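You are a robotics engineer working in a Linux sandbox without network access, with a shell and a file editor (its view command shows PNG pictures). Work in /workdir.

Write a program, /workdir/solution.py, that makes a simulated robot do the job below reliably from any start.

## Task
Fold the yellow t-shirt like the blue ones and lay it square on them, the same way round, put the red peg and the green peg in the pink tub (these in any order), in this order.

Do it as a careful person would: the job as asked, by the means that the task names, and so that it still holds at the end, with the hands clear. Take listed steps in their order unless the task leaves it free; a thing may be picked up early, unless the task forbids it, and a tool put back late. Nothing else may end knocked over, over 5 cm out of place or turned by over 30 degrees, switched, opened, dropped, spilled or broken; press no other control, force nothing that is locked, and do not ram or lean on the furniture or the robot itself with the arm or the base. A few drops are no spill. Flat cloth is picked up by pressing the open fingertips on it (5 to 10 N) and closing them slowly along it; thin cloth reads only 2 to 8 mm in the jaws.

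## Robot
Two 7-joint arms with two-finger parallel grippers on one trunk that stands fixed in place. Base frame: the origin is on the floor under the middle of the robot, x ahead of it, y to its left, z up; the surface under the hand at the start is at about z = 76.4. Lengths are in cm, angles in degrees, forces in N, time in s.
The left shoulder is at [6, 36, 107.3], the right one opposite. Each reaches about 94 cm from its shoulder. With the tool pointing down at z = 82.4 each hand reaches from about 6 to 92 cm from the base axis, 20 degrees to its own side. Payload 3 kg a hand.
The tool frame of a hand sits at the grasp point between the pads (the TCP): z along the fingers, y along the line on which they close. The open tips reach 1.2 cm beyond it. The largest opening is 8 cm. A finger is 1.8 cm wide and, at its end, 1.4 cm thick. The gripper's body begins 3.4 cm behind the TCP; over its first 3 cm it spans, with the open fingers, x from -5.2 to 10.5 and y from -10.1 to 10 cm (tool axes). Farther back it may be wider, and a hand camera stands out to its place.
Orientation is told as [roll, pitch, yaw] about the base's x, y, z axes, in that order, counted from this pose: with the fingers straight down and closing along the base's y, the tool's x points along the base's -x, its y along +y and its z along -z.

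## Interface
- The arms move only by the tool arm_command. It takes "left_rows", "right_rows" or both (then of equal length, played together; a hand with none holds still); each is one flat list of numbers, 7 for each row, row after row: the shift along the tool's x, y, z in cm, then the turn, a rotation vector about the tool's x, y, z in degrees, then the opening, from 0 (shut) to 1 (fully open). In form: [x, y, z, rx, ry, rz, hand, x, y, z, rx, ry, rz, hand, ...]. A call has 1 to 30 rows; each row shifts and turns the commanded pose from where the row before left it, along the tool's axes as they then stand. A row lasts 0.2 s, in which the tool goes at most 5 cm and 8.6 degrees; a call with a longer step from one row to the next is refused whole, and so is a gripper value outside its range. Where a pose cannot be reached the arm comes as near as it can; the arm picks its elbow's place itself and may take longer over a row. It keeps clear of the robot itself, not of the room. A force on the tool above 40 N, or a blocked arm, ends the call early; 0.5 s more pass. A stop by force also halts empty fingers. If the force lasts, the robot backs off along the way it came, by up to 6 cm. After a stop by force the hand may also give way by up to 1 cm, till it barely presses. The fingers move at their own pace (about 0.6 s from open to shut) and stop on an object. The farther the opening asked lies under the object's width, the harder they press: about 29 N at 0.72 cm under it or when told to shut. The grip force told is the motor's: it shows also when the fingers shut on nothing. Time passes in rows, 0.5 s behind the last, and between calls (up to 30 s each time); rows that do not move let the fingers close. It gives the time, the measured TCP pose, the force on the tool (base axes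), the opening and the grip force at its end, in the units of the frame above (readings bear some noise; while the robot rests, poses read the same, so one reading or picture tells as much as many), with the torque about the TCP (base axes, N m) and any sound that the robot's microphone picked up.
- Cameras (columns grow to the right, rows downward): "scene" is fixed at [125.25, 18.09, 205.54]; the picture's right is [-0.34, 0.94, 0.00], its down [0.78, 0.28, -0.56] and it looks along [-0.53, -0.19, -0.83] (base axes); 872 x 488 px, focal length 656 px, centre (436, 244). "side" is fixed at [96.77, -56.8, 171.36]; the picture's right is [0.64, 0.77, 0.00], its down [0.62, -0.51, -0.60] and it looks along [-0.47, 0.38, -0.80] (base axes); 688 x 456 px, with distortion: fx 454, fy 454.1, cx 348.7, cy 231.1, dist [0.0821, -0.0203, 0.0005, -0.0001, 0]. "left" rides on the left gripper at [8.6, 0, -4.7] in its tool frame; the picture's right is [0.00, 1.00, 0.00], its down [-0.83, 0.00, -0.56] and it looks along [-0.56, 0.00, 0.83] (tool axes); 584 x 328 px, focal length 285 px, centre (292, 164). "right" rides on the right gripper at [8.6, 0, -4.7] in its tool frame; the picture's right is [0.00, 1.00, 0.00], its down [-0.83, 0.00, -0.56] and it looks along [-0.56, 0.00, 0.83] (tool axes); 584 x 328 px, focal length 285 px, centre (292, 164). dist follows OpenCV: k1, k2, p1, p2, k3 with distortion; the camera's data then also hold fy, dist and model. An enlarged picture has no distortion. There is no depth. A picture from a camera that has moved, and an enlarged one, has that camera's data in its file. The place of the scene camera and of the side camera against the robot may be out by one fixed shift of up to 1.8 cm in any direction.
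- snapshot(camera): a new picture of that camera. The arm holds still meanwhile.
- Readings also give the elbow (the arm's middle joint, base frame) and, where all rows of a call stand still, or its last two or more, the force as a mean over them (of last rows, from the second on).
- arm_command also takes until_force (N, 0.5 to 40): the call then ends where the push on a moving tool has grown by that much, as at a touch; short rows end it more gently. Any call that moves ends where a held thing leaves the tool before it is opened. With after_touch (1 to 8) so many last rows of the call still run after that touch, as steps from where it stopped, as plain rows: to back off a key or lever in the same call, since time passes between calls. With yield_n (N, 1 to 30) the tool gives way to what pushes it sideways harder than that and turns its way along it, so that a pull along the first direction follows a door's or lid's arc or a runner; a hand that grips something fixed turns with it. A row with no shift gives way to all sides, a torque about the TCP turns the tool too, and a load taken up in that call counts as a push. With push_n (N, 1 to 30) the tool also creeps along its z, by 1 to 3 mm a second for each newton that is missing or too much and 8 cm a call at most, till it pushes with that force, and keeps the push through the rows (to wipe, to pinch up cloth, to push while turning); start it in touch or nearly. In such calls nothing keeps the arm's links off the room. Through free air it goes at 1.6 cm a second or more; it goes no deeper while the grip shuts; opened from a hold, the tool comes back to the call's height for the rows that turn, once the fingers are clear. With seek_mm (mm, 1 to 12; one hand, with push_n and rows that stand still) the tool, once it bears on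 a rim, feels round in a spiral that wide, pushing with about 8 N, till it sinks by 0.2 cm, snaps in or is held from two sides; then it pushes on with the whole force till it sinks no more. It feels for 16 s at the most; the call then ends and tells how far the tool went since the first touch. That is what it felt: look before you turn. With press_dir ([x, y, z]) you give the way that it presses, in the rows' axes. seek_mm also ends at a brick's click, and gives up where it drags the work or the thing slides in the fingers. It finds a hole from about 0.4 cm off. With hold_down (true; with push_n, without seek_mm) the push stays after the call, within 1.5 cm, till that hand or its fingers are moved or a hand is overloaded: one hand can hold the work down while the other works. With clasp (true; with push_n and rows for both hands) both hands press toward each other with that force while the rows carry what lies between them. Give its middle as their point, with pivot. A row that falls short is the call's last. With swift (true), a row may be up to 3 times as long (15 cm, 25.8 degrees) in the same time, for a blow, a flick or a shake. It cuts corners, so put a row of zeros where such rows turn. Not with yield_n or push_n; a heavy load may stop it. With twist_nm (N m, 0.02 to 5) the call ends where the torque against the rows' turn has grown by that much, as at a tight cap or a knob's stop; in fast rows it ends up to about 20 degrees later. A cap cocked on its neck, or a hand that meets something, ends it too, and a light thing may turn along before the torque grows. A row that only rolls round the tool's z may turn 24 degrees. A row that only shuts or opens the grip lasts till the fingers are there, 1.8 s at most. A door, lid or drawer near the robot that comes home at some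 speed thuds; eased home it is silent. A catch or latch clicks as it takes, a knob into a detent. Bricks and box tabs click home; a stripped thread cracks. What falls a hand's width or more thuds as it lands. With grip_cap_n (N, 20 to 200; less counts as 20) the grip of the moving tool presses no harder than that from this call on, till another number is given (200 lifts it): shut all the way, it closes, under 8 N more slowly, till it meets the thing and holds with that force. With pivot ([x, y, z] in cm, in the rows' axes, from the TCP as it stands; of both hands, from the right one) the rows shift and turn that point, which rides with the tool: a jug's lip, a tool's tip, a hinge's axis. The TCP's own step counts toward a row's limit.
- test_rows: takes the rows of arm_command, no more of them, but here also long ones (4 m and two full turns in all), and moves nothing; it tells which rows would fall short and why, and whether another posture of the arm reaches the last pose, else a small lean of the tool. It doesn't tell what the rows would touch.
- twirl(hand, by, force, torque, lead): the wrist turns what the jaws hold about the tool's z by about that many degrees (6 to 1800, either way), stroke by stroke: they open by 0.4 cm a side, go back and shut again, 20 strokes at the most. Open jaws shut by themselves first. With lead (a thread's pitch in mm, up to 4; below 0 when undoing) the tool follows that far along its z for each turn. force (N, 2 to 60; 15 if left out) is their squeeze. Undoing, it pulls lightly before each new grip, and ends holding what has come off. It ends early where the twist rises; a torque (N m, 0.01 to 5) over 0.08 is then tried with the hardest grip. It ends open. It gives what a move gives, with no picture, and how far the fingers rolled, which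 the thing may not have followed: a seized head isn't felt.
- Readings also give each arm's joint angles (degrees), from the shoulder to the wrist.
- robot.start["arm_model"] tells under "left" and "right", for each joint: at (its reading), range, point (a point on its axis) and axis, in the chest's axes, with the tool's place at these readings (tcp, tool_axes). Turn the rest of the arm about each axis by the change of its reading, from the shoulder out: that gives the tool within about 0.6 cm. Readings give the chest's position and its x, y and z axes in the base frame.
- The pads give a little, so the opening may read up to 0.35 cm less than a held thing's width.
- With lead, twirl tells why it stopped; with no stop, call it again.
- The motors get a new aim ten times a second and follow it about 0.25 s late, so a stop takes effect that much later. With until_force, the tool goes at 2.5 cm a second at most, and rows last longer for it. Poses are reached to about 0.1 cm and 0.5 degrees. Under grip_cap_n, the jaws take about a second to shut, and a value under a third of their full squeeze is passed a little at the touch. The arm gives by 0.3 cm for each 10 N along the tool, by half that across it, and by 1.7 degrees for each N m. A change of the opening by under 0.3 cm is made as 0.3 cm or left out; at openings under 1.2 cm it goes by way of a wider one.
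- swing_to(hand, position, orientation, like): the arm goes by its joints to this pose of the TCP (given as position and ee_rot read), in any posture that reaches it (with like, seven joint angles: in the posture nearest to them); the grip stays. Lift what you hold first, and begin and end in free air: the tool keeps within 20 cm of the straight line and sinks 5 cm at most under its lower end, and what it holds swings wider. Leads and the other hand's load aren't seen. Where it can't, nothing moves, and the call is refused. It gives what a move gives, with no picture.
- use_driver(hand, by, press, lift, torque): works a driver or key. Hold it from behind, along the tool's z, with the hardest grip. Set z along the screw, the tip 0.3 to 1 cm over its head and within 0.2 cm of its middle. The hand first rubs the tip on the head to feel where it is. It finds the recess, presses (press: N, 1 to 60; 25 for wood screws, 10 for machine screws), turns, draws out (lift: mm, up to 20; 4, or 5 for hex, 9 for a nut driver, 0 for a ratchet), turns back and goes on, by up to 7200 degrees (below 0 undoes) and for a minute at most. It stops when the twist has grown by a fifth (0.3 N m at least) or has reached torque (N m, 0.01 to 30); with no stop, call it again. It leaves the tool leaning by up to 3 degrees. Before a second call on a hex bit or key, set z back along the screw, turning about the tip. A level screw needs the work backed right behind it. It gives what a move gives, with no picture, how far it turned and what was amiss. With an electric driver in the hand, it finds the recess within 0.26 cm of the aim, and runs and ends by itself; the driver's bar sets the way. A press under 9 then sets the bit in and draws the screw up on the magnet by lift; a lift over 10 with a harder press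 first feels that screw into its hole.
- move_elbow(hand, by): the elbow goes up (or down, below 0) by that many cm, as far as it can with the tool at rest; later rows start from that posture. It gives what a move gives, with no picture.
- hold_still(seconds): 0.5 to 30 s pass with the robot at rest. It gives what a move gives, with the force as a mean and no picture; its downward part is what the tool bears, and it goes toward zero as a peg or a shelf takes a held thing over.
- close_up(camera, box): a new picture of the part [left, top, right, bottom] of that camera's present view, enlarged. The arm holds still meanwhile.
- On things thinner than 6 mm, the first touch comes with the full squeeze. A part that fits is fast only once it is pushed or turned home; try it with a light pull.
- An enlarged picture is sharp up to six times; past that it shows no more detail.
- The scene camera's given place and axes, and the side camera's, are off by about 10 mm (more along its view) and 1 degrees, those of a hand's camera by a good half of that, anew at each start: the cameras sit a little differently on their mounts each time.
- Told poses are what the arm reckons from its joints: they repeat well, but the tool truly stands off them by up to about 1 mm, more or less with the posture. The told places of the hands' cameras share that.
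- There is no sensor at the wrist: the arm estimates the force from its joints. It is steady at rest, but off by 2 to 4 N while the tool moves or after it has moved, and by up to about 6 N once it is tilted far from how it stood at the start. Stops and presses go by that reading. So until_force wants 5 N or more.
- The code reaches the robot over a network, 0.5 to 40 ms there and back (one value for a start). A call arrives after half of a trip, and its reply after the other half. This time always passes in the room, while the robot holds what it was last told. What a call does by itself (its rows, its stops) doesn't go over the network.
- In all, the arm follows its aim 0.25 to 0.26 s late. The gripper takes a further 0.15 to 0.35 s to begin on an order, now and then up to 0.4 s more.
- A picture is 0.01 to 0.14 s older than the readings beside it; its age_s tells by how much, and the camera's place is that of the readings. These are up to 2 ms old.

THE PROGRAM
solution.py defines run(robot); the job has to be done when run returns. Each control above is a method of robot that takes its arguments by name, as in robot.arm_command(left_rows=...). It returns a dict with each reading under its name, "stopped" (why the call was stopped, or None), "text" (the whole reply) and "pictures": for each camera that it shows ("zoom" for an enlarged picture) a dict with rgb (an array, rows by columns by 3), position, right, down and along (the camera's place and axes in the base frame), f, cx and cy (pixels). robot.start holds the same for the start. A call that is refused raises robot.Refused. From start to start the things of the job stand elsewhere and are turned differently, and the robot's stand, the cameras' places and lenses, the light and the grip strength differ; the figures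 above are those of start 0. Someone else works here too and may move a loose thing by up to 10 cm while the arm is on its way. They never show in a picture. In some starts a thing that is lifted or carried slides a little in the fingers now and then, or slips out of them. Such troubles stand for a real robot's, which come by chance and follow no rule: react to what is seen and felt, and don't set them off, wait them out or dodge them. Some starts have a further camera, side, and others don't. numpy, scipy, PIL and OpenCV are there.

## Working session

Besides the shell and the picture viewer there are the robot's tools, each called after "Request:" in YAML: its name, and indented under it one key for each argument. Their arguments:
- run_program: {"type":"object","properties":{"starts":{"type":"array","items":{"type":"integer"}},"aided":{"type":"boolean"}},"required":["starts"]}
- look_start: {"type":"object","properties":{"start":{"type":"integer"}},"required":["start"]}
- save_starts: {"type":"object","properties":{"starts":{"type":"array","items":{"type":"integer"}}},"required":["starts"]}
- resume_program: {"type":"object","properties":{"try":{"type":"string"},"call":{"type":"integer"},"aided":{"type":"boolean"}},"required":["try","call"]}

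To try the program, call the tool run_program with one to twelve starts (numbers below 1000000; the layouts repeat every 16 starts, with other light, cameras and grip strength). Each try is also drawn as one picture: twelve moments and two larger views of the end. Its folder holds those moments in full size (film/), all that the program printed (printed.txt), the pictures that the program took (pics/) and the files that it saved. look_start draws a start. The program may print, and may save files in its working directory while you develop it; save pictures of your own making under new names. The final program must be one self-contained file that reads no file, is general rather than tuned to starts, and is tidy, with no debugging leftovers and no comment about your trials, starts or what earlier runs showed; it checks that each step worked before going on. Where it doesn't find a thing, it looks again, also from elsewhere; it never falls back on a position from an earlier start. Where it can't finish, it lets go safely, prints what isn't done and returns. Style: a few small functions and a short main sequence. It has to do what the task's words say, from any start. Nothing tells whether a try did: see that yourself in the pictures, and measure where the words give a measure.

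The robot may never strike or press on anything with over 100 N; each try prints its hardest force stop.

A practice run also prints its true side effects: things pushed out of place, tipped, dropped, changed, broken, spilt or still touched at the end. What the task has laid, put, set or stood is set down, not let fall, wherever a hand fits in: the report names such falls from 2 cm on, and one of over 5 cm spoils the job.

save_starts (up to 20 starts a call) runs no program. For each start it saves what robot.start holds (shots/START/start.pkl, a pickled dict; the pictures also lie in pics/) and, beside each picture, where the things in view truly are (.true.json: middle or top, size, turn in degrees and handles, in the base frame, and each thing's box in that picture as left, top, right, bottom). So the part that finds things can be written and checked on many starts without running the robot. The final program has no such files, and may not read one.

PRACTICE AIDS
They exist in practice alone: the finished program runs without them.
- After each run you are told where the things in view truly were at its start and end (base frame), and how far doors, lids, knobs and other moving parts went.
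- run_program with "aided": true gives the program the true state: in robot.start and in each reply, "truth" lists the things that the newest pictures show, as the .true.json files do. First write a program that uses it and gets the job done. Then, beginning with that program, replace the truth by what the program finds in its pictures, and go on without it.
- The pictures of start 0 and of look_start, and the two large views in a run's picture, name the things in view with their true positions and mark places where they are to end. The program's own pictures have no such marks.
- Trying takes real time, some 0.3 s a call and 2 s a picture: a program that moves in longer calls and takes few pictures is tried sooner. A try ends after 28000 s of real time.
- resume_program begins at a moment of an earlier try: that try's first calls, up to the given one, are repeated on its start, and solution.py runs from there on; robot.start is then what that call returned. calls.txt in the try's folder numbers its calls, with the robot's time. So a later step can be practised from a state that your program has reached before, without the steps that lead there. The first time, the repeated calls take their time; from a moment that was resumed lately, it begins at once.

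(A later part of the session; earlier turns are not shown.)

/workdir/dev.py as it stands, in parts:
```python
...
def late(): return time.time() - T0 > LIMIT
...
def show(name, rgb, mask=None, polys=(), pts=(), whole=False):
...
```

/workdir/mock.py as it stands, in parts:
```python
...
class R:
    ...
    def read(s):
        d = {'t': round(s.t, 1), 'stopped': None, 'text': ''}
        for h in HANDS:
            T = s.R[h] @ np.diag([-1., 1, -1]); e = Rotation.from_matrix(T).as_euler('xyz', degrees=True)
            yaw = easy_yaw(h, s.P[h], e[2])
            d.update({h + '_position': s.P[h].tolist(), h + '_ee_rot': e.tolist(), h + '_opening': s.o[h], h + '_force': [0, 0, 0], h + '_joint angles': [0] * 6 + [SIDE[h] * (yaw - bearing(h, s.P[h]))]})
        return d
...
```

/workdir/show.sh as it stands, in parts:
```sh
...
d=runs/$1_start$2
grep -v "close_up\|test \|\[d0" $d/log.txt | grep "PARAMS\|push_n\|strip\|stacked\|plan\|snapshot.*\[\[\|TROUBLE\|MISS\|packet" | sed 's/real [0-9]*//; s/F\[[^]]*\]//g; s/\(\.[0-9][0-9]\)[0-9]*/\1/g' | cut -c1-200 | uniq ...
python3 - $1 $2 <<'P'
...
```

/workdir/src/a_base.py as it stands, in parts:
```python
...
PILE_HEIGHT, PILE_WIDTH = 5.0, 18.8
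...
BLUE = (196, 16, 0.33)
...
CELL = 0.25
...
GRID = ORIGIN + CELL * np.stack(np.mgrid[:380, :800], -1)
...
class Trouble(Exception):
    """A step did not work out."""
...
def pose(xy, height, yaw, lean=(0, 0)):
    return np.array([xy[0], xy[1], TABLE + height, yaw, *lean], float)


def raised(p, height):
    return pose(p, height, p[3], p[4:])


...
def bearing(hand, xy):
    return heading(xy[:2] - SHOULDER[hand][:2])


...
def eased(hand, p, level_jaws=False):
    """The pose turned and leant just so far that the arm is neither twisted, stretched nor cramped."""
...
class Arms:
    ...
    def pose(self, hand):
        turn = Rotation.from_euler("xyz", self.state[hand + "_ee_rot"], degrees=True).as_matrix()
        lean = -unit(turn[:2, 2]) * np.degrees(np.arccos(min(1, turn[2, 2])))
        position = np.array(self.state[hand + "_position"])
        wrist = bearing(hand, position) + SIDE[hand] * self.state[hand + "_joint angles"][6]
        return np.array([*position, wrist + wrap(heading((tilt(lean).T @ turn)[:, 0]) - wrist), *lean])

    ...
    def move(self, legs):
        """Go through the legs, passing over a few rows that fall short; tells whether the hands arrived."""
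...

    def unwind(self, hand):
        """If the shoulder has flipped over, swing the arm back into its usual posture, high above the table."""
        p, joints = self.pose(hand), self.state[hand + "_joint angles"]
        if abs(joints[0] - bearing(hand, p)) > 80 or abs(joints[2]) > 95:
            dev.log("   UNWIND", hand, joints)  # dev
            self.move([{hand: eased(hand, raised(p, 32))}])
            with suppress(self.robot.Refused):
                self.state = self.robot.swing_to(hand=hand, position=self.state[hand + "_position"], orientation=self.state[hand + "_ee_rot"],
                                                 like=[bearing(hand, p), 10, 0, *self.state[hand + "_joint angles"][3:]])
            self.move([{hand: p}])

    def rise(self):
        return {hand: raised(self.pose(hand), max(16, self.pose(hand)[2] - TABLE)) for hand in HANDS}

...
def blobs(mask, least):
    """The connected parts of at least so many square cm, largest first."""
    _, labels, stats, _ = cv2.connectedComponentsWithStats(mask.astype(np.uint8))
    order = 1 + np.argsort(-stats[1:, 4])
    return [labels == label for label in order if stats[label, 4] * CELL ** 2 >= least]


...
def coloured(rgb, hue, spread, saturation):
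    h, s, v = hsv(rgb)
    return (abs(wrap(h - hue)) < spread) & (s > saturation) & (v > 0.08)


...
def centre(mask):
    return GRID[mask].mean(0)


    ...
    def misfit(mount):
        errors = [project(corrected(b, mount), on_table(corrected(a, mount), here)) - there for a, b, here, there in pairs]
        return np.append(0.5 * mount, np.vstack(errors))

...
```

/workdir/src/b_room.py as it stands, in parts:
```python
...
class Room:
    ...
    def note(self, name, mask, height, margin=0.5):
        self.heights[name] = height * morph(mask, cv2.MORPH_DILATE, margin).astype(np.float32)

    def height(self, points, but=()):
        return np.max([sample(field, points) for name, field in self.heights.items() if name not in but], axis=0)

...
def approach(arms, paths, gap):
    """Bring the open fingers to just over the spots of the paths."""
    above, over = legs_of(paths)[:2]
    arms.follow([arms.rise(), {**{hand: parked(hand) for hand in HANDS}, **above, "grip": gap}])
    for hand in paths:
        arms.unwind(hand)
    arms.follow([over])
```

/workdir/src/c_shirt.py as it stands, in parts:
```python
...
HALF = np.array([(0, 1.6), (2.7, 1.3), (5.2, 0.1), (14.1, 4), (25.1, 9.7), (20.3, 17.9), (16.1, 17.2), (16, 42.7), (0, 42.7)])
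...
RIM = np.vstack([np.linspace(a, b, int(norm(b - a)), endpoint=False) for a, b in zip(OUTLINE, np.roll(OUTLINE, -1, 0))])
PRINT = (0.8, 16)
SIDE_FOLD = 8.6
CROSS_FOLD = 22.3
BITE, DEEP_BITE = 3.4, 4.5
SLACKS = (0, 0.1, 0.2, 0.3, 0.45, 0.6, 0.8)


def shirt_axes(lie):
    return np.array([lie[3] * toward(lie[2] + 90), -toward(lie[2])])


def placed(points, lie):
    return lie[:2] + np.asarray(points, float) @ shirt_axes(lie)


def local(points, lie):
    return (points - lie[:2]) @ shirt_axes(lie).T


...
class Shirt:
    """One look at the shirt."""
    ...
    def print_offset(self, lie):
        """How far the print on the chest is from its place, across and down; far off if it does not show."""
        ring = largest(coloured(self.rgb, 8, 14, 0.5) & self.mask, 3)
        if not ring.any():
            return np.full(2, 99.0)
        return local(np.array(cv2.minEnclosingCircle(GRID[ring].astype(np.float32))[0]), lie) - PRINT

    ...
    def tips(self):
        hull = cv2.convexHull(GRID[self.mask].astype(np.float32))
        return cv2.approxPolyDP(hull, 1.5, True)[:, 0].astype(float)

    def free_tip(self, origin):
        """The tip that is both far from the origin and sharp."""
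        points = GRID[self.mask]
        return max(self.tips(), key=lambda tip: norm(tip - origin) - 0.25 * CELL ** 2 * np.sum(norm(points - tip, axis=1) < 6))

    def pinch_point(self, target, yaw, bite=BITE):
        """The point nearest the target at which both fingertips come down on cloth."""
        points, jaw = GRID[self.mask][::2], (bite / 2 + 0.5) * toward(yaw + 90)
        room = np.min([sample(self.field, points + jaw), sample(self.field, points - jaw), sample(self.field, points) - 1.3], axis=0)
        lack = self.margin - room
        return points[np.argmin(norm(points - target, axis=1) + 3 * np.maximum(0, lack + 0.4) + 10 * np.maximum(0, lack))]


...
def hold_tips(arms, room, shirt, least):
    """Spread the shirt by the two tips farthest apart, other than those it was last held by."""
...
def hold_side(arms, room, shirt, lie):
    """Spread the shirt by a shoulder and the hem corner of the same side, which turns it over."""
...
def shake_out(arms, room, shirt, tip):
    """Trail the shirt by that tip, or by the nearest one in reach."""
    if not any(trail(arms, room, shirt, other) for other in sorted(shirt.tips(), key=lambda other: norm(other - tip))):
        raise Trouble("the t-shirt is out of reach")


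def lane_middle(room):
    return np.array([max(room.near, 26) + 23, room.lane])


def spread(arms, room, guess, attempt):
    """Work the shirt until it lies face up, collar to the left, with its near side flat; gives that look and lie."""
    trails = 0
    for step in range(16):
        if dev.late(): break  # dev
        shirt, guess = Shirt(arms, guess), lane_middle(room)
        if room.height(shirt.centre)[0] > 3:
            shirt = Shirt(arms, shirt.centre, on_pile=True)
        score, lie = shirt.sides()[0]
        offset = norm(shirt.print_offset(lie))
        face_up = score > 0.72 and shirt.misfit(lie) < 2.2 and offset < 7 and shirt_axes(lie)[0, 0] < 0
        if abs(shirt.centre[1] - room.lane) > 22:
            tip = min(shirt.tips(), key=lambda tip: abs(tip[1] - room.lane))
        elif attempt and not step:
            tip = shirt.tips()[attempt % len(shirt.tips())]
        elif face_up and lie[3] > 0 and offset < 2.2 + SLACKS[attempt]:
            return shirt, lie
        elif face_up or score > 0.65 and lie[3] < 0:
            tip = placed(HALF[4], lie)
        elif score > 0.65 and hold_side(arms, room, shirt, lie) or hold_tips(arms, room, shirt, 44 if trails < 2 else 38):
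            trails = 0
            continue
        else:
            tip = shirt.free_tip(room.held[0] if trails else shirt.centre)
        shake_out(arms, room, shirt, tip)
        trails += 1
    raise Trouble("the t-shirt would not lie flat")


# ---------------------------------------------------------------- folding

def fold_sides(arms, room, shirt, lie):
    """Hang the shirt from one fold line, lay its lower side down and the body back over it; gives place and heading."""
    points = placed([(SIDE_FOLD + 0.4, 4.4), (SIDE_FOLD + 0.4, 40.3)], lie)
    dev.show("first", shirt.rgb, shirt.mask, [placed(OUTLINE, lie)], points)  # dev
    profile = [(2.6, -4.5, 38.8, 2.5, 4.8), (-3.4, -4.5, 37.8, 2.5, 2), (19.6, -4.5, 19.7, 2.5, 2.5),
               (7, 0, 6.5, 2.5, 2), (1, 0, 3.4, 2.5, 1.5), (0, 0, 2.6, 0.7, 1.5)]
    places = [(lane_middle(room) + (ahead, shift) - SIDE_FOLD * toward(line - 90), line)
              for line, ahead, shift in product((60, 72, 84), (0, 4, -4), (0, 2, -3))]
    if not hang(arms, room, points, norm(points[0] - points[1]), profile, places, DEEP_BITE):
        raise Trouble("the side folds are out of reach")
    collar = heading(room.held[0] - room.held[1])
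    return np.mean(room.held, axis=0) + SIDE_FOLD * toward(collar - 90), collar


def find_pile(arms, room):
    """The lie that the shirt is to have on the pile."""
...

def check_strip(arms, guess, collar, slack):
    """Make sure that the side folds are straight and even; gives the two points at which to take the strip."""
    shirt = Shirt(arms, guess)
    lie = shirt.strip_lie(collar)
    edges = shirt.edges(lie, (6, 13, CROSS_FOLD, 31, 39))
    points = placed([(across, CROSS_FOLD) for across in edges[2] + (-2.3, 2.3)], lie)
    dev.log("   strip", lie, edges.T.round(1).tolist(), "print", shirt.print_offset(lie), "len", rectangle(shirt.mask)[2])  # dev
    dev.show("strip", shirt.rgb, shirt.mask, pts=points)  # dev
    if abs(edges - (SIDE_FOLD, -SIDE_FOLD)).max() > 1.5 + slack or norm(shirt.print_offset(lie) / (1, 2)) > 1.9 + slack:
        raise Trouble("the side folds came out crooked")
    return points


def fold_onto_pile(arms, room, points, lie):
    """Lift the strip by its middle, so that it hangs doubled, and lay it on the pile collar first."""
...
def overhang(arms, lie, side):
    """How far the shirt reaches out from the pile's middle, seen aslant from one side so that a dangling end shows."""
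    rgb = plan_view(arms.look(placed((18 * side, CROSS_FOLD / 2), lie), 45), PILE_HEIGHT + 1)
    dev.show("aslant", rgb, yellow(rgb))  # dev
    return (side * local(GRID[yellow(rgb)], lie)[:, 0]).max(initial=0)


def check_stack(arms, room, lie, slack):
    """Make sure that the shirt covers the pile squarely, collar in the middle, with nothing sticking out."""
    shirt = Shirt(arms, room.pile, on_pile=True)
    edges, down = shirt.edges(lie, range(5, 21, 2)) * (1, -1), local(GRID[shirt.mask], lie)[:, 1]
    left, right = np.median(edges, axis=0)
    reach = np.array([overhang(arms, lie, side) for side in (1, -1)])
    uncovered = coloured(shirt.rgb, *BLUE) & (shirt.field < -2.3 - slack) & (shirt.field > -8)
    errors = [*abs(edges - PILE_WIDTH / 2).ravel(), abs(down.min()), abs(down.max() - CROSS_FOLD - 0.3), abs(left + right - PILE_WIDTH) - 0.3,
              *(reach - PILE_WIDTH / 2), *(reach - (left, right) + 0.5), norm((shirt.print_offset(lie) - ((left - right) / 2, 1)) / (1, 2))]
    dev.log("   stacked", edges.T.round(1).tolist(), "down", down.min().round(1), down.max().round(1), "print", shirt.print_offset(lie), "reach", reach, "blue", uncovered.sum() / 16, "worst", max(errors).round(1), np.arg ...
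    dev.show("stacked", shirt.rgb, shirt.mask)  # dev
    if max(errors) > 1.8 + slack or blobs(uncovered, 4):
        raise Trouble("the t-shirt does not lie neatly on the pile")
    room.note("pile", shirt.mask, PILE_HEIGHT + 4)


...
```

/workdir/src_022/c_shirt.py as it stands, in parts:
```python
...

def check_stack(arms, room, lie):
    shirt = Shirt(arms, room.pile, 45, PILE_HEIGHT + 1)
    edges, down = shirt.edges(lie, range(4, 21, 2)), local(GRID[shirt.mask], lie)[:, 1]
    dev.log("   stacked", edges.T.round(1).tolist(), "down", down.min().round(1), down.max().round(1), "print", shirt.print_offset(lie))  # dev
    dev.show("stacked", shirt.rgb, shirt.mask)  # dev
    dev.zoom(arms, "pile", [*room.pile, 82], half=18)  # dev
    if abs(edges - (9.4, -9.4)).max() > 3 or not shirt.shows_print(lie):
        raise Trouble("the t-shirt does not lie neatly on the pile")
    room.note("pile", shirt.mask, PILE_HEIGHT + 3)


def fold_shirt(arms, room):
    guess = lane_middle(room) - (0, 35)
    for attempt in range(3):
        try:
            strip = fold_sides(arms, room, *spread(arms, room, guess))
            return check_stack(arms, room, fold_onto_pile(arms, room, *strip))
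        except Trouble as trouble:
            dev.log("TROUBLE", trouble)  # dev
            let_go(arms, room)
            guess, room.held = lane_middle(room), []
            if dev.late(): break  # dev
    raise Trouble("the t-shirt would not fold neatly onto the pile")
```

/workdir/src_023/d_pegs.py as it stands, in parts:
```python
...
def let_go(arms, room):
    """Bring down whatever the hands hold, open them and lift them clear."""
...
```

```bash
cd /workdir && rm -rf src_024 && cp -r src src_024 && python3 - <<'E'
import re
def sub(f,a,b):
    s=open(f).read(); assert s.count(a)==1,(f,a,s.count(a)); open(f,'w').write(s.replace(a,b))
def cut(f,a,z,b):
    s=open(f).read(); i=s.index(a); j=s.index(z,i) if z else len(s); open(f,'w').write(s[:i]+b+s[j:])
A,B,C='src/a_base.py','src/b_room.py','src/c_shirt.py'
cut(A,"    def unwind(self, hand):","    def rise(self):",'''    def wound_up(self, hand):
        shoulder, _, upper_arm = self.state[hand + "_joint angles"][:3]
        return abs(shoulder - bearing(hand, self.pose(hand))) > 80 or abs(upper_arm) > 95

    def unwind(self, hands):
        """Swing arms whose shoulders have flipped over back into their usual posture, high above the table."""
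        here = {hand: self.pose(hand) for hand in hands}
        if any(map(self.wound_up, hands)):
            dev.log("   UNWIND", [(hand, self.state[hand + "_joint angles"][:3]) for hand in hands if self.wound_up(hand)])  # dev
            self.move([{hand: eased(hand, raised(p, 32)) for hand, p in here.items()}])
            for hand in filter(self.wound_up, hands):
                usual = [bearing(hand, here[hand]), 10, 0, *self.state[hand + "_joint angles"][3:]]
                with suppress(self.robot.Refused):
                    self.state = self.robot.swing_to(hand=hand, position=self.state[hand + "_position"],
                                                     orientation=self.state[hand + "_ee_rot"], like=usual)
            self.move([here])

''')
sub(B,"    for hand in paths:\n        arms.unwind(hand)\n","    arms.unwind(paths)\n")
sub(C,"SIDE_FOLD = 8.6","SIDE_FOLD = 8.3")
sub(C,"SLACKS = (0, 0.1, 0.2, 0.3, 0.45, 0.6, 0.8)\n","PATIENCE = 2700\n")
cut(C,"    def free_tip(self, origin):","    def pinch_point",'''    def free_tip(self, origins):
        """The tip that is both far from the origins and sharp."""
        def freedom(tip):
            return norm(tip - origins, axis=1).min() - 0.25 * CELL ** 2 * np.sum(norm(GRID[self.mask] - tip, axis=1) < 6)

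        return max(self.tips(), key=freedom)

''')
sub(C,'''"""How far the print on the chest is from its place, across and down; far off if it does not show."""''','''"""How far the print on the chest is from its place, across and (halved) down; far off if it does not show."""''')
sub(C,"        return local(np.array(cv2.minEnclosingCircle(GRID[ring].astype(np.float32))[0]), lie) - PRINT","        middle, _ = cv2.minEnclosingCircle(GRID[ring].astype(np.float32))\n        return (local(np.array(middle), lie) - PRINT) / (1, 2)")
cut(C,"def spread(arms, room, guess, attempt):","# ---------------------------------------------------------------- folding",'''def slack(arms):
    """How much the checks are relaxed once the shirt has taken long."""
    return np.clip((arms.state["t"] - 600) / 2000, 0, 0.8)


def spread(arms, room, guess, restart):
    """Work the shirt until it lies face up, collar to the left, with its near side flat; gives that look and lie.

    Trailing brings two opposite corners to the ends, holding those shows one side, and holding that side flattens it.
    """
    trails = turnovers = 0
    while arms.state["t"] < PATIENCE:
        if dev.late(): break  # dev
        shirt, guess = Shirt(arms, guess), lane_middle(room)
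        if room.height(shirt.centre)[0] > 3:
            shirt = Shirt(arms, shirt.centre, on_pile=True)
        score, lie = shirt.sides()[0]
        offset = norm(shirt.print_offset(lie))
        face_up = score > 0.72 and shirt.misfit(lie) < 2.2 and offset < 7 and shirt_axes(lie)[0, 0] < 0
        if abs(shirt.centre[1] - room.lane) > 22:
            tip = min(shirt.tips(), key=lambda tip: abs(tip[1] - room.lane))
        elif restart:
            tip = shirt.tips()[restart % len(shirt.tips())]
        elif face_up and lie[3] > 0 and offset < 2.2 + slack(arms):
            return shirt, lie
        elif face_up or score > 0.65 and (lie[3] < 0 or turnovers > 3):
            tip, trails = placed(SLEEVE, lie), 2
        elif score > 0.65 and hold_side(arms, room, shirt, lie) or hold_tips(arms, room, shirt, (44, 44, 38, 34)[min(trails, 3)]):
            trails, turnovers = 0, turnovers + 1
            continue
        else:
            tip = shirt.free_tip(room.held or [shirt.centre])
        shake_out(arms, room, shirt, tip)
        trails, turnovers, restart = trails + 1, 0, 0
    raise Trouble("the t-shirt would not lie flat")


''')
sub(C,"PRINT = (0.8, 16)\n","SLEEVE, PRINT = HALF[4], (0.8, 16)\n")
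sub(C,"(SIDE_FOLD + 0.4, 4.4), (SIDE_FOLD + 0.4, 40.3)","(SIDE_FOLD + 0.35, 4.3), (SIDE_FOLD + 0.35, 40.3)")
sub(C,"[(2.6, -4.5, 38.8, 2.5, 4.8), (-3.4, -4.5, 37.8, 2.5, 2), (19.6, -4.5, 19.7, 2.5, 2.5),","[(1.7, -4.5, 38.5, 2.5, 4.8), (-4.3, -4.5, 37.5, 2.5, 2), (19, -4.5, 19, 2.5, 2.5),")
sub(C,"def check_strip(arms, guess, collar, slack):","def check_strip(arms, guess, collar):")
sub(C,"if abs(edges - (SIDE_FOLD, -SIDE_FOLD)).max() > 1.5 + slack or norm(shirt.print_offset(lie) / (1, 2)) > 1.9 + slack:","if max(abs(edges - (SIDE_FOLD, -SIDE_FOLD)).max(), norm(shirt.print_offset(lie)) - 0.3) > 1.6 + slack(arms):")
cut(C,"def check_stack(",None,'''def check_stack(arms, room, lie):
    """Make sure that the shirt covers the pile squarely, collar in the middle, with nothing sticking out."""
    shirt = Shirt(arms, room.pile, on_pile=True)
    edges, down = shirt.edges(lie, range(5, 21, 2)) * (1, -1), local(GRID[shirt.mask], lie)[:, 1]
    sides = np.median(edges, axis=0)
    reach = np.array([overhang(arms, lie, side) for side in (1, -1)])
    errors = [*abs(edges - PILE_WIDTH / 2).ravel(), abs(down.min()), abs(down.max() - CROSS_FOLD - 0.3),
              PILE_WIDTH - sides.sum() - 0.3, np.maximum(reach, edges.max(0)).sum() - PILE_WIDTH - 0.4,
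              *(reach - PILE_WIDTH / 2), *(reach - sides + 0.4), norm(shirt.print_offset(lie) - ((sides[0] - sides[1]) / 2, 0.5))]
    uncovered = coloured(shirt.rgb, *BLUE) & (shirt.field < -2.3 - slack(arms)) & (shirt.field > -8)
    dev.log("   stacked", edges.T.round(1).tolist(), "down", down.min().round(1), down.max().round(1), "print", shirt.print_offset(lie), "reach", reach, "blue", uncovered.sum() / 16, "worst", max(errors).round(1), np.argmax(errors))  # dev
    dev.show("stacked", shirt.rgb, shirt.mask)  # dev
    if max(errors) > 1.8 + slack(arms) or blobs(uncovered, 4):
        raise Trouble("the t-shirt does not lie neatly on the pile")
    room.note("pile", shirt.mask, PILE_HEIGHT + 4)


def fold_shirt(arms, room):
    """Spread, fold and stack the shirt; where a step fails, start over."""
    guess = lane_middle(room) - (0, 35)
    for attempt in range(15):
        try:
            strip = fold_sides(arms, room, *spread(arms, room, guess, attempt))
            goal = find_pile(arms, room)
            fold_onto_pile(arms, room, check_strip(arms, *strip), goal)
            return check_stack(arms, room, goal)
        except Trouble as trouble:
            dev.log("TROUBLE", trouble)  # dev
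            if dev.late(): break  # dev
            if arms.state["t"] > PATIENCE:
                raise
            let_go(arms, room)
            guess, room.held = lane_middle(room), []
    raise Trouble("the t-shirt would not fold neatly onto the pile")
''')
E
python3 build.py && python3 sheet.py 024 200 10 50,59 'trail|tips|side|first|strip'
```

```text
1010 lines
```

View /workdir/v/m.png

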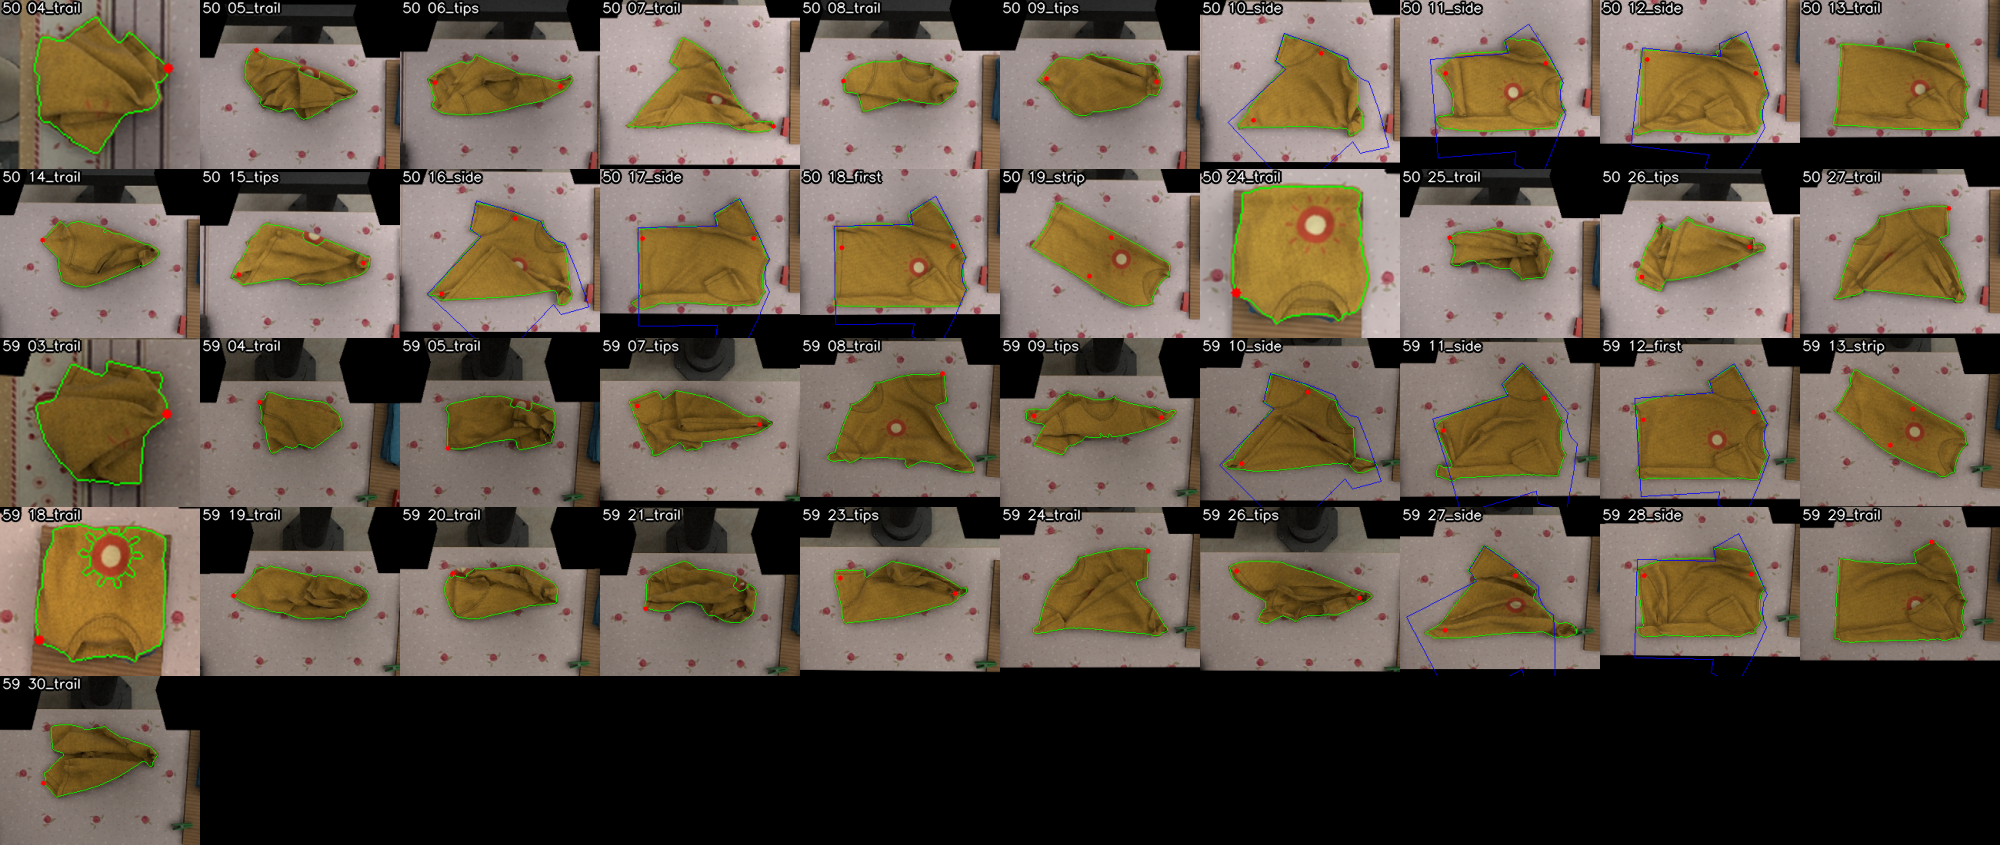

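```bash
cd /workdir && for d in 024_start60 023_start45; do echo == $d; sed -n '/_stacked\]/,$p' runs/$d/log.txt | sed -E "s/real [0-9]+ //; s/ j\[[^]]*\]//g; s/ +/ /g; s/snapshot.*//; s/ l[0-9]+: \[ 36[^o]*o[0-9.]+//; s/ r[0-9]+: \[ 3[56][^o]*o[0-9.]+//" | cut -c1-210 | grep -v '^#[0-9]* $' | head -48; done; head -5 runs/024_start60/calls.txt | cut -c1-200
```

```text
== 024_start60
 [d13_stacked]
#112 t=284.3 l9: [76.2 37. 94.3] [ 0. 29. -180.] F[ 1.4 -0.7 2.5] o7.97 
 tub [80.5 36.1] (array([80.5, 36. ]), -90.0, 9.25, 9.25) {'red peg': np.float64(0.0), 'green peg': np.float64(0.0)}
 [d14_tub]
#114 t=285.8 l4: [75.6 26.8 94.1] [ 0. 29. -180.] F[-0.9 0.8 2.5] o7.97 
 peg red peg (array([80.5, 26.5]), 0.0, 6.25, 2.25)
 [d15_peg]
 plan (0,) [('l', [80.0, 26.0, 79.0, -180.0, -0.0, -0.0], [80.0, 26.0, 79.0, -180.0, -0.0, -0.0])]
#117 t=287.6 l5: [80.5 26.4 89.5] [ 0. -0. 180.] F[-2. 1.3 -2.1] o3.98 
 UNWIND left [-147.4, -55.4, 140.8, 70.7, 34.9, 65.8, -188.7]
#118 t=289.7 l4: [ 80.5 26.4 108.2] [ 0. 4. 180.] F[-0.9 1.7 1.3] o3.98 
#119 t=294.9 l0: [ 80.6 26.4 108.2] [ 0. 4. 180.] F[0. 1.9 1.4] o3.98 {'hand': 'left', 'position': [80.52, 26.45, 108.23], 'orientation': [0.4, 3.7, 179.7], 'like': [np.float64(-7.344568340614472), 10, 0, 61.8,
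#120 t=297.0 l4: [80.4 26.4 89.7] [ 0. -0. 179.] F[-0.1 1.7 -1.9] o3.98 
#121 t=298.0 l2: [80.5 26.5 80.6] [ 0. -0. 180.] F[-0.2 0. 0.9] o3.98 
#122 t=300.4 l11: [80.5 26.4 78.4] [ 0. -0. -180.] F[0.1 0.8 3.2] o3.98 {'until_force': 5} stopped in row 10 (left hand): the force on the tool changed by as much as was asked; the commanded pose now lies on th
#123 t=301.2 l1: [80.5 26.4 78.7] [ -0. 0. 180.] F[0.2 0.2 0.1] o3.98 
#124 t=302.5 l1: [80.5 26.4 78.7] [ -0. 0. 180.] F[0.2 0.1 0.2] o1.55 
#125 t=303.7 l3: [80.4 26.4 84.7] [ -0. 0. 180.] F[-1.4 0.3 -1.9] o1.55 
 plan (0,) [('l', [81.0, 36.0, 84.0, -70.0, -0.0, 0.0], [81.0, 36.0, 79.0, -70.0, -0.0, 0.0])]
#127 t=307.8 l17: [80.5 36.1 84.4] [ -0. 0. -70.] F[0.7 0.2 1. ] o1.55 
#128 t=312.4 l20: [80.6 36. 79.1] [ 0. 0. -70.] F[1. 3.7 1.4] o1.55 {'until_force': 5} stopped in row 20 (left hand): the force on the tool changed by as much as was asked; the commanded pose now lies on the ro
#129 t=313.1 l1: [80.5 36.1 79.4] [ 0. 0. -70.] F[-0.5 3.2 -0.3] o1.55 
#130 t=314.2 l1: [80.5 36.1 79.4] [ 0. 0. -70.] F[-0.5 3.2 -0.3] o2.54 
#131 t=315.4 l3: [80.5 36. 86.4] [ 0. 0. -70.] F[-0.4 -0.7 1. ] o2.54 
#132 t=319.4 l17: [75.4 36.1 94.2] [ -0. 29. -180.] F[2.4 0.5 0.8] o7.99 
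 tub [80.5 36.1] (array([80.5, 36.2]), -90.0, 9.25, 9.25) {'red peg': np.float64(3.6875), 'green peg': np.float64(0.0)}
 [d16_tub]
#134 t=321.1 l5: [74.1 19. 94.1] [ -0. 29. 180.] F[-0.6 1.4 0.4] o7.99 
 peg green peg (array([79.1, 19.3]), -63.43494987487793, 5.504759311676025, 2.038854241371155)
 [d17_peg]
 plan (0,) [('l', [79.0, 19.0, 79.0, -63.0, 0.0, -0.0], [79.0, 19.0, 79.0, -63.0, 0.0, -0.0])]
#137 t=325.2 l17: [79.1 19.2 89.7] [ 0. -0. -63.] F[-0.3 0.8 -0.2] o4.0 
#138 t=326.3 l2: [79.1 19.3 80.5] [ -0. 0. -64.] F[0.1 1.9 0.3] o4.0 
#139 t=328.8 l11: [79. 19.3 78.4] [ 0. 0. -63.] F[0.6 0.7 1.3] o4.0 {'until_force': 5} stopped in row 10 (left hand): the force on the tool changed by as much as was asked; the commanded pose now lies on the ro
#140 t=329.5 l1: [79.1 19.3 78.7] [ 0. 0. -63.] F[0.1 1.8 0.1] o4.0 
#141 t=330.8 l1: [79.1 19.3 78.7] [ 0. 0. -63.] F[0.1 1.8 0.3] o1.49 
#142 t=331.9 l3: [79. 19.2 84.7] [ 0. 0. -63.] F[ 0.5 1.7 -1.3] o1.49 
 plan (0,) [('l', [81.0, 36.0, 84.0, -160.0, 0.0, 0.0], [81.0, 36.0, 79.0, -160.0, 0.0, 0.0])]
#144 t=335.7 l15: [80.6 36.2 84.3] [ 0. 0. -160.] F[ 1.5 -0.1 -1.3] o1.49 
#145 t=337.4 l20: [80.6 36.2 83.2] [ 0. 0. -160.] F[-1.8 1.8 -0.3] o1.49 {'until_force': 5} stopped in row 6 (left hand): the force on the tool changed by as much as was asked; the commanded pose now lies on th
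#146 t=338.1 l1: [80.6 36.2 83.5] [ 0. 0. -160.] F[-0.1 0.4 -0.8] o1.49 
#147 t=341.8 l15: [79. 19.2 89.5] [ 0. 0. -64.] F[ 0.8 2.3 -0.8] o1.49 
#148 t=343.4 l5: [79.1 19.3 78.8] [ 0. 0. -63.] F[0.1 1.3 1.7] o1.49 
#149 t=344.6 l1: [79.1 19.3 78.8] [ 0. 0. -63.] F[0.1 1.4 2. ] o2.48 
#150 t=345.7 l3: [79. 19.3 85.7] [ 0. 0. -63.] F[ 0. -0.2 -1.4] o2.48 
#151 t=349.9 l18: [75.2 36.1 94.2] [ 0. 29. -180.] F[ 0.8 -1.2 0.4] o7.99 
 tub [80.5 36. ] (array([80.5, 36. ]), -90.0, 9.25, 9.25) {'red peg': np.float64(3.8125), 'green peg': np.float64(0.0625)}
 [d18_tub]
== 023_start45
 [d15_stacked]
#133 t=291.9 l16: [57.6 15.9 94. ] [ -0. 29. -180.] F[ 1.4 -0.8 -1.5] o7.96 
 tub [61.9 14.8] (array([62. , 14.8]), 0.0, 9.25, 9.25) {'red peg': np.float64(0.0), 'green peg': np.float64(0.0)}
 [d16_tub]
#135 t=293.3 l4: [55.3 5.8 94.2] [ -0. 29. -180.] F[ 1.3 0.3 -1. ] o7.96 
 peg red peg (array([60.1, 5.5]), 0.0, 6.0, 2.25)
 [d17_peg]
 plan (0,) [('l', [60.0, 6.0, 79.0, -180.0, -0.0, -0.0], [60.0, 6.0, 79.0, -180.0, -0.0, -0.0])]
#138 t=295.0 l5: [60.1 5.4 89.6] [ 0. -0. 180.] F[0.6 0.4 0.4] o3.96 
#139 t=296.1 l2: [60.1 5.5 80.6] [ 0. 0. -180.] F[ 0.9 -0.1 -0.8] o3.96 
#140 t=298.5 l11: [60.2 5.5 78.4] [ 0. -0. 180.] F[ 1.6 -1.4 0.2] o3.96 {'until_force': 5} stopped in row 9 (left hand): the force on the tool changed by as much as was asked; the commanded pose now lies on the
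#141 t=299.2 l1: [60.2 5.5 78.7] [ 0. -0. 180.] F[ 1.2 -0.9 -0.4] o3.96 
#142 t=300.3 l1: [60.2 5.5 78.7] [ 0. -0. 180.] F[ 1.3 -0.9 -0.4] o1.56 
#143 t=302.2 l3: [60.3 5.4 84.8] [ 0. -0. 180.] F[ 2.1 -0.4 -0.7] o1.56 
 plan (0,) [('l', [62.0, 15.0, 84.0, -70.0, 0.0, -0.0], [62.0, 15.0, 79.0, -70.0, 0.0, -0.0])]
#145 t=306.1 l17: [61.8 15. 84.4] [ 0. -0. -70.] F[ 0.9 -1.3 -0.6] o1.56 
#146 t=310.7 l20: [61.8 14.9 79.1] [ 0. -0. -70.] F[ 0.9 -0.2 0.1] o1.56 {'until_force': 5} stopped in row 20 (left hand): the force on the tool changed by as much as was asked; the commanded pose now lies on t
#147 t=311.4 l1: [61.8 14.9 79.4] [ 0. -0. -70.] F[ 0.6 -0.7 -0.6] o1.56 
#148 t=312.3 l1: [61.8 14.9 79.4] [ 0. -0. -70.] F[ 0.6 -0.4 -0.6] o2.57 
#149 t=313.4 l3: [61.8 14.9 86.5] [ 0. -0. -70.] F[ 1.4 1.6 -0.4] o2.57 
#150 t=317.5 l17: [56.7 14.8 94.1] [ -0. 29. -180.] F[-0.2 -0.2 -1.1] o7.96 
 tub [61.9 14.8] (array([61.8, 14.8]), -90.0, 9.25, 9.25) {'red peg': np.float64(6.5), 'green peg': np.float64(0.0)}
 [d18_tub]
#152 t=322.1 r16: [51.3 -2.2 94. ] [ 0. 29. -180.] F[-1.6 0.9 2.3] o8.01 
 peg green peg (array([56.6, -2.2]), 0.0, 6.0, 1.75)
 [d19_peg]
 plan (0,) [('l', [57.0, -2.0, 79.0, -180.0, -0.0, -0.0], [57.0, -2.0, 79.0, -180.0, -0.0, -0.0])]
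#155 t=326.7 l16: [56.6 -2. 89.4] [ -0. -0. -180.] F[ 0.8 -0.1 -0.3] o3.96 
#156 t=328.4 l2: [56.6 -2.4 80.5] [ -0. 0. -180.] F[ 1.2 -0.3 -0.9] o3.96 
#157 t=330.8 l11: [56.6 -2.3 78.4] [ -0. 0. -180.] F[ 1.7 -0.9 0.2] o3.96 {'until_force': 5} stopped in row 10 (left hand): the force on the tool changed by as much as was asked; the commanded pose now lies on 
#158 t=331.5 l1: [56.6 -2.3 78.8] [ 0. 0. -180.] F[ 0.9 -0.9 -0.1] o3.96 
#159 t=332.8 l1: [56.6 -2.3 78.8] [ 0. 0. 180.] F[ 1. -0.8 -0.2] o1.55 
#160 t=334.0 l3: [56.6 -2.3 84.7] [ -0. 0. 180.] F[ 0.8 -1. 1.2] o1.55 
 plan (0,) [('l', [62.0, 15.0, 84.0, 20.0, -0.0, -0.0], [62.0, 15.0, 79.0, 20.0, -0.0, -0.0])]
#162 t=340.1 l28: [61.9 15. 84.4] [ 0. -0. 20.] F[1. 0.7 0.8] o1.51 
#163 t=343.0 l20: [61.9 14.8 81.7] [ 0. -0. 20.] F[2.1 0.4 1. ] o1.51 {'until_force': 5} stopped in row 12 (left hand): the force on the tool changed by as much as was asked; the commanded pose now lies on the 
#164 t=343.7 l1: [61.9 14.8 82. ] [-0. 0. 20.] F[1.7 0.1 0.3] o1.51 
#165 t=349.8 l28: [56.5 -2.3 89.4] [ 0. 0. 180.] F[1. 0.6 0.1] o1.51 
#166 t=351.4 l5: [56.7 -2.3 79.4] [ -0. 0. 179.] F[ 0.8 -0.3 8.5] o1.51 
#167 t=353.2 l1: [56.7 -2.3 79.4] [ -0. 0. 179.] F[ 1.7 -1.2 -1.1] o2.52 
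#168 t=354.3 l3: [56.6 -2.3 86. ] [ -0. 0. 179.] F[ 1. -0.4 -1.3] o2.52 
#169 t=356.8 l6: [56.8 14.8 94.1] [ -0. 29. 180.] F[ 1.8 1.2 -1.6] o8.01 
 tub [61.9 14.8] (array([61.8, 14.8]), -90.0, 9.25, 9.25) {'red peg': np.float64(6.4375), 'green peg': np.float64(0.0)}
 [d20_tub]
#171 t=360.6 r16: [51.4 -2.2 94. ] [ 0. 29. -180.] F[-1.3 1.1 2.3] o8.01 
 peg green peg (array([56.9, -2.2]), 0.0, 6.0, 1.75)
 [d21_peg]
 plan (0,) [('l', [57.0, -2.0, 79.0, -180.0, -0.0, -0.0], [57.0, -2.0, 79.0, -180.0, -0.0, -0.0])]
1 5.7 s arm_command
2 5.7 s snapshot
3 10.1 s arm_command
4 10.1 s snapshot
5 10.2 s snapshot
```

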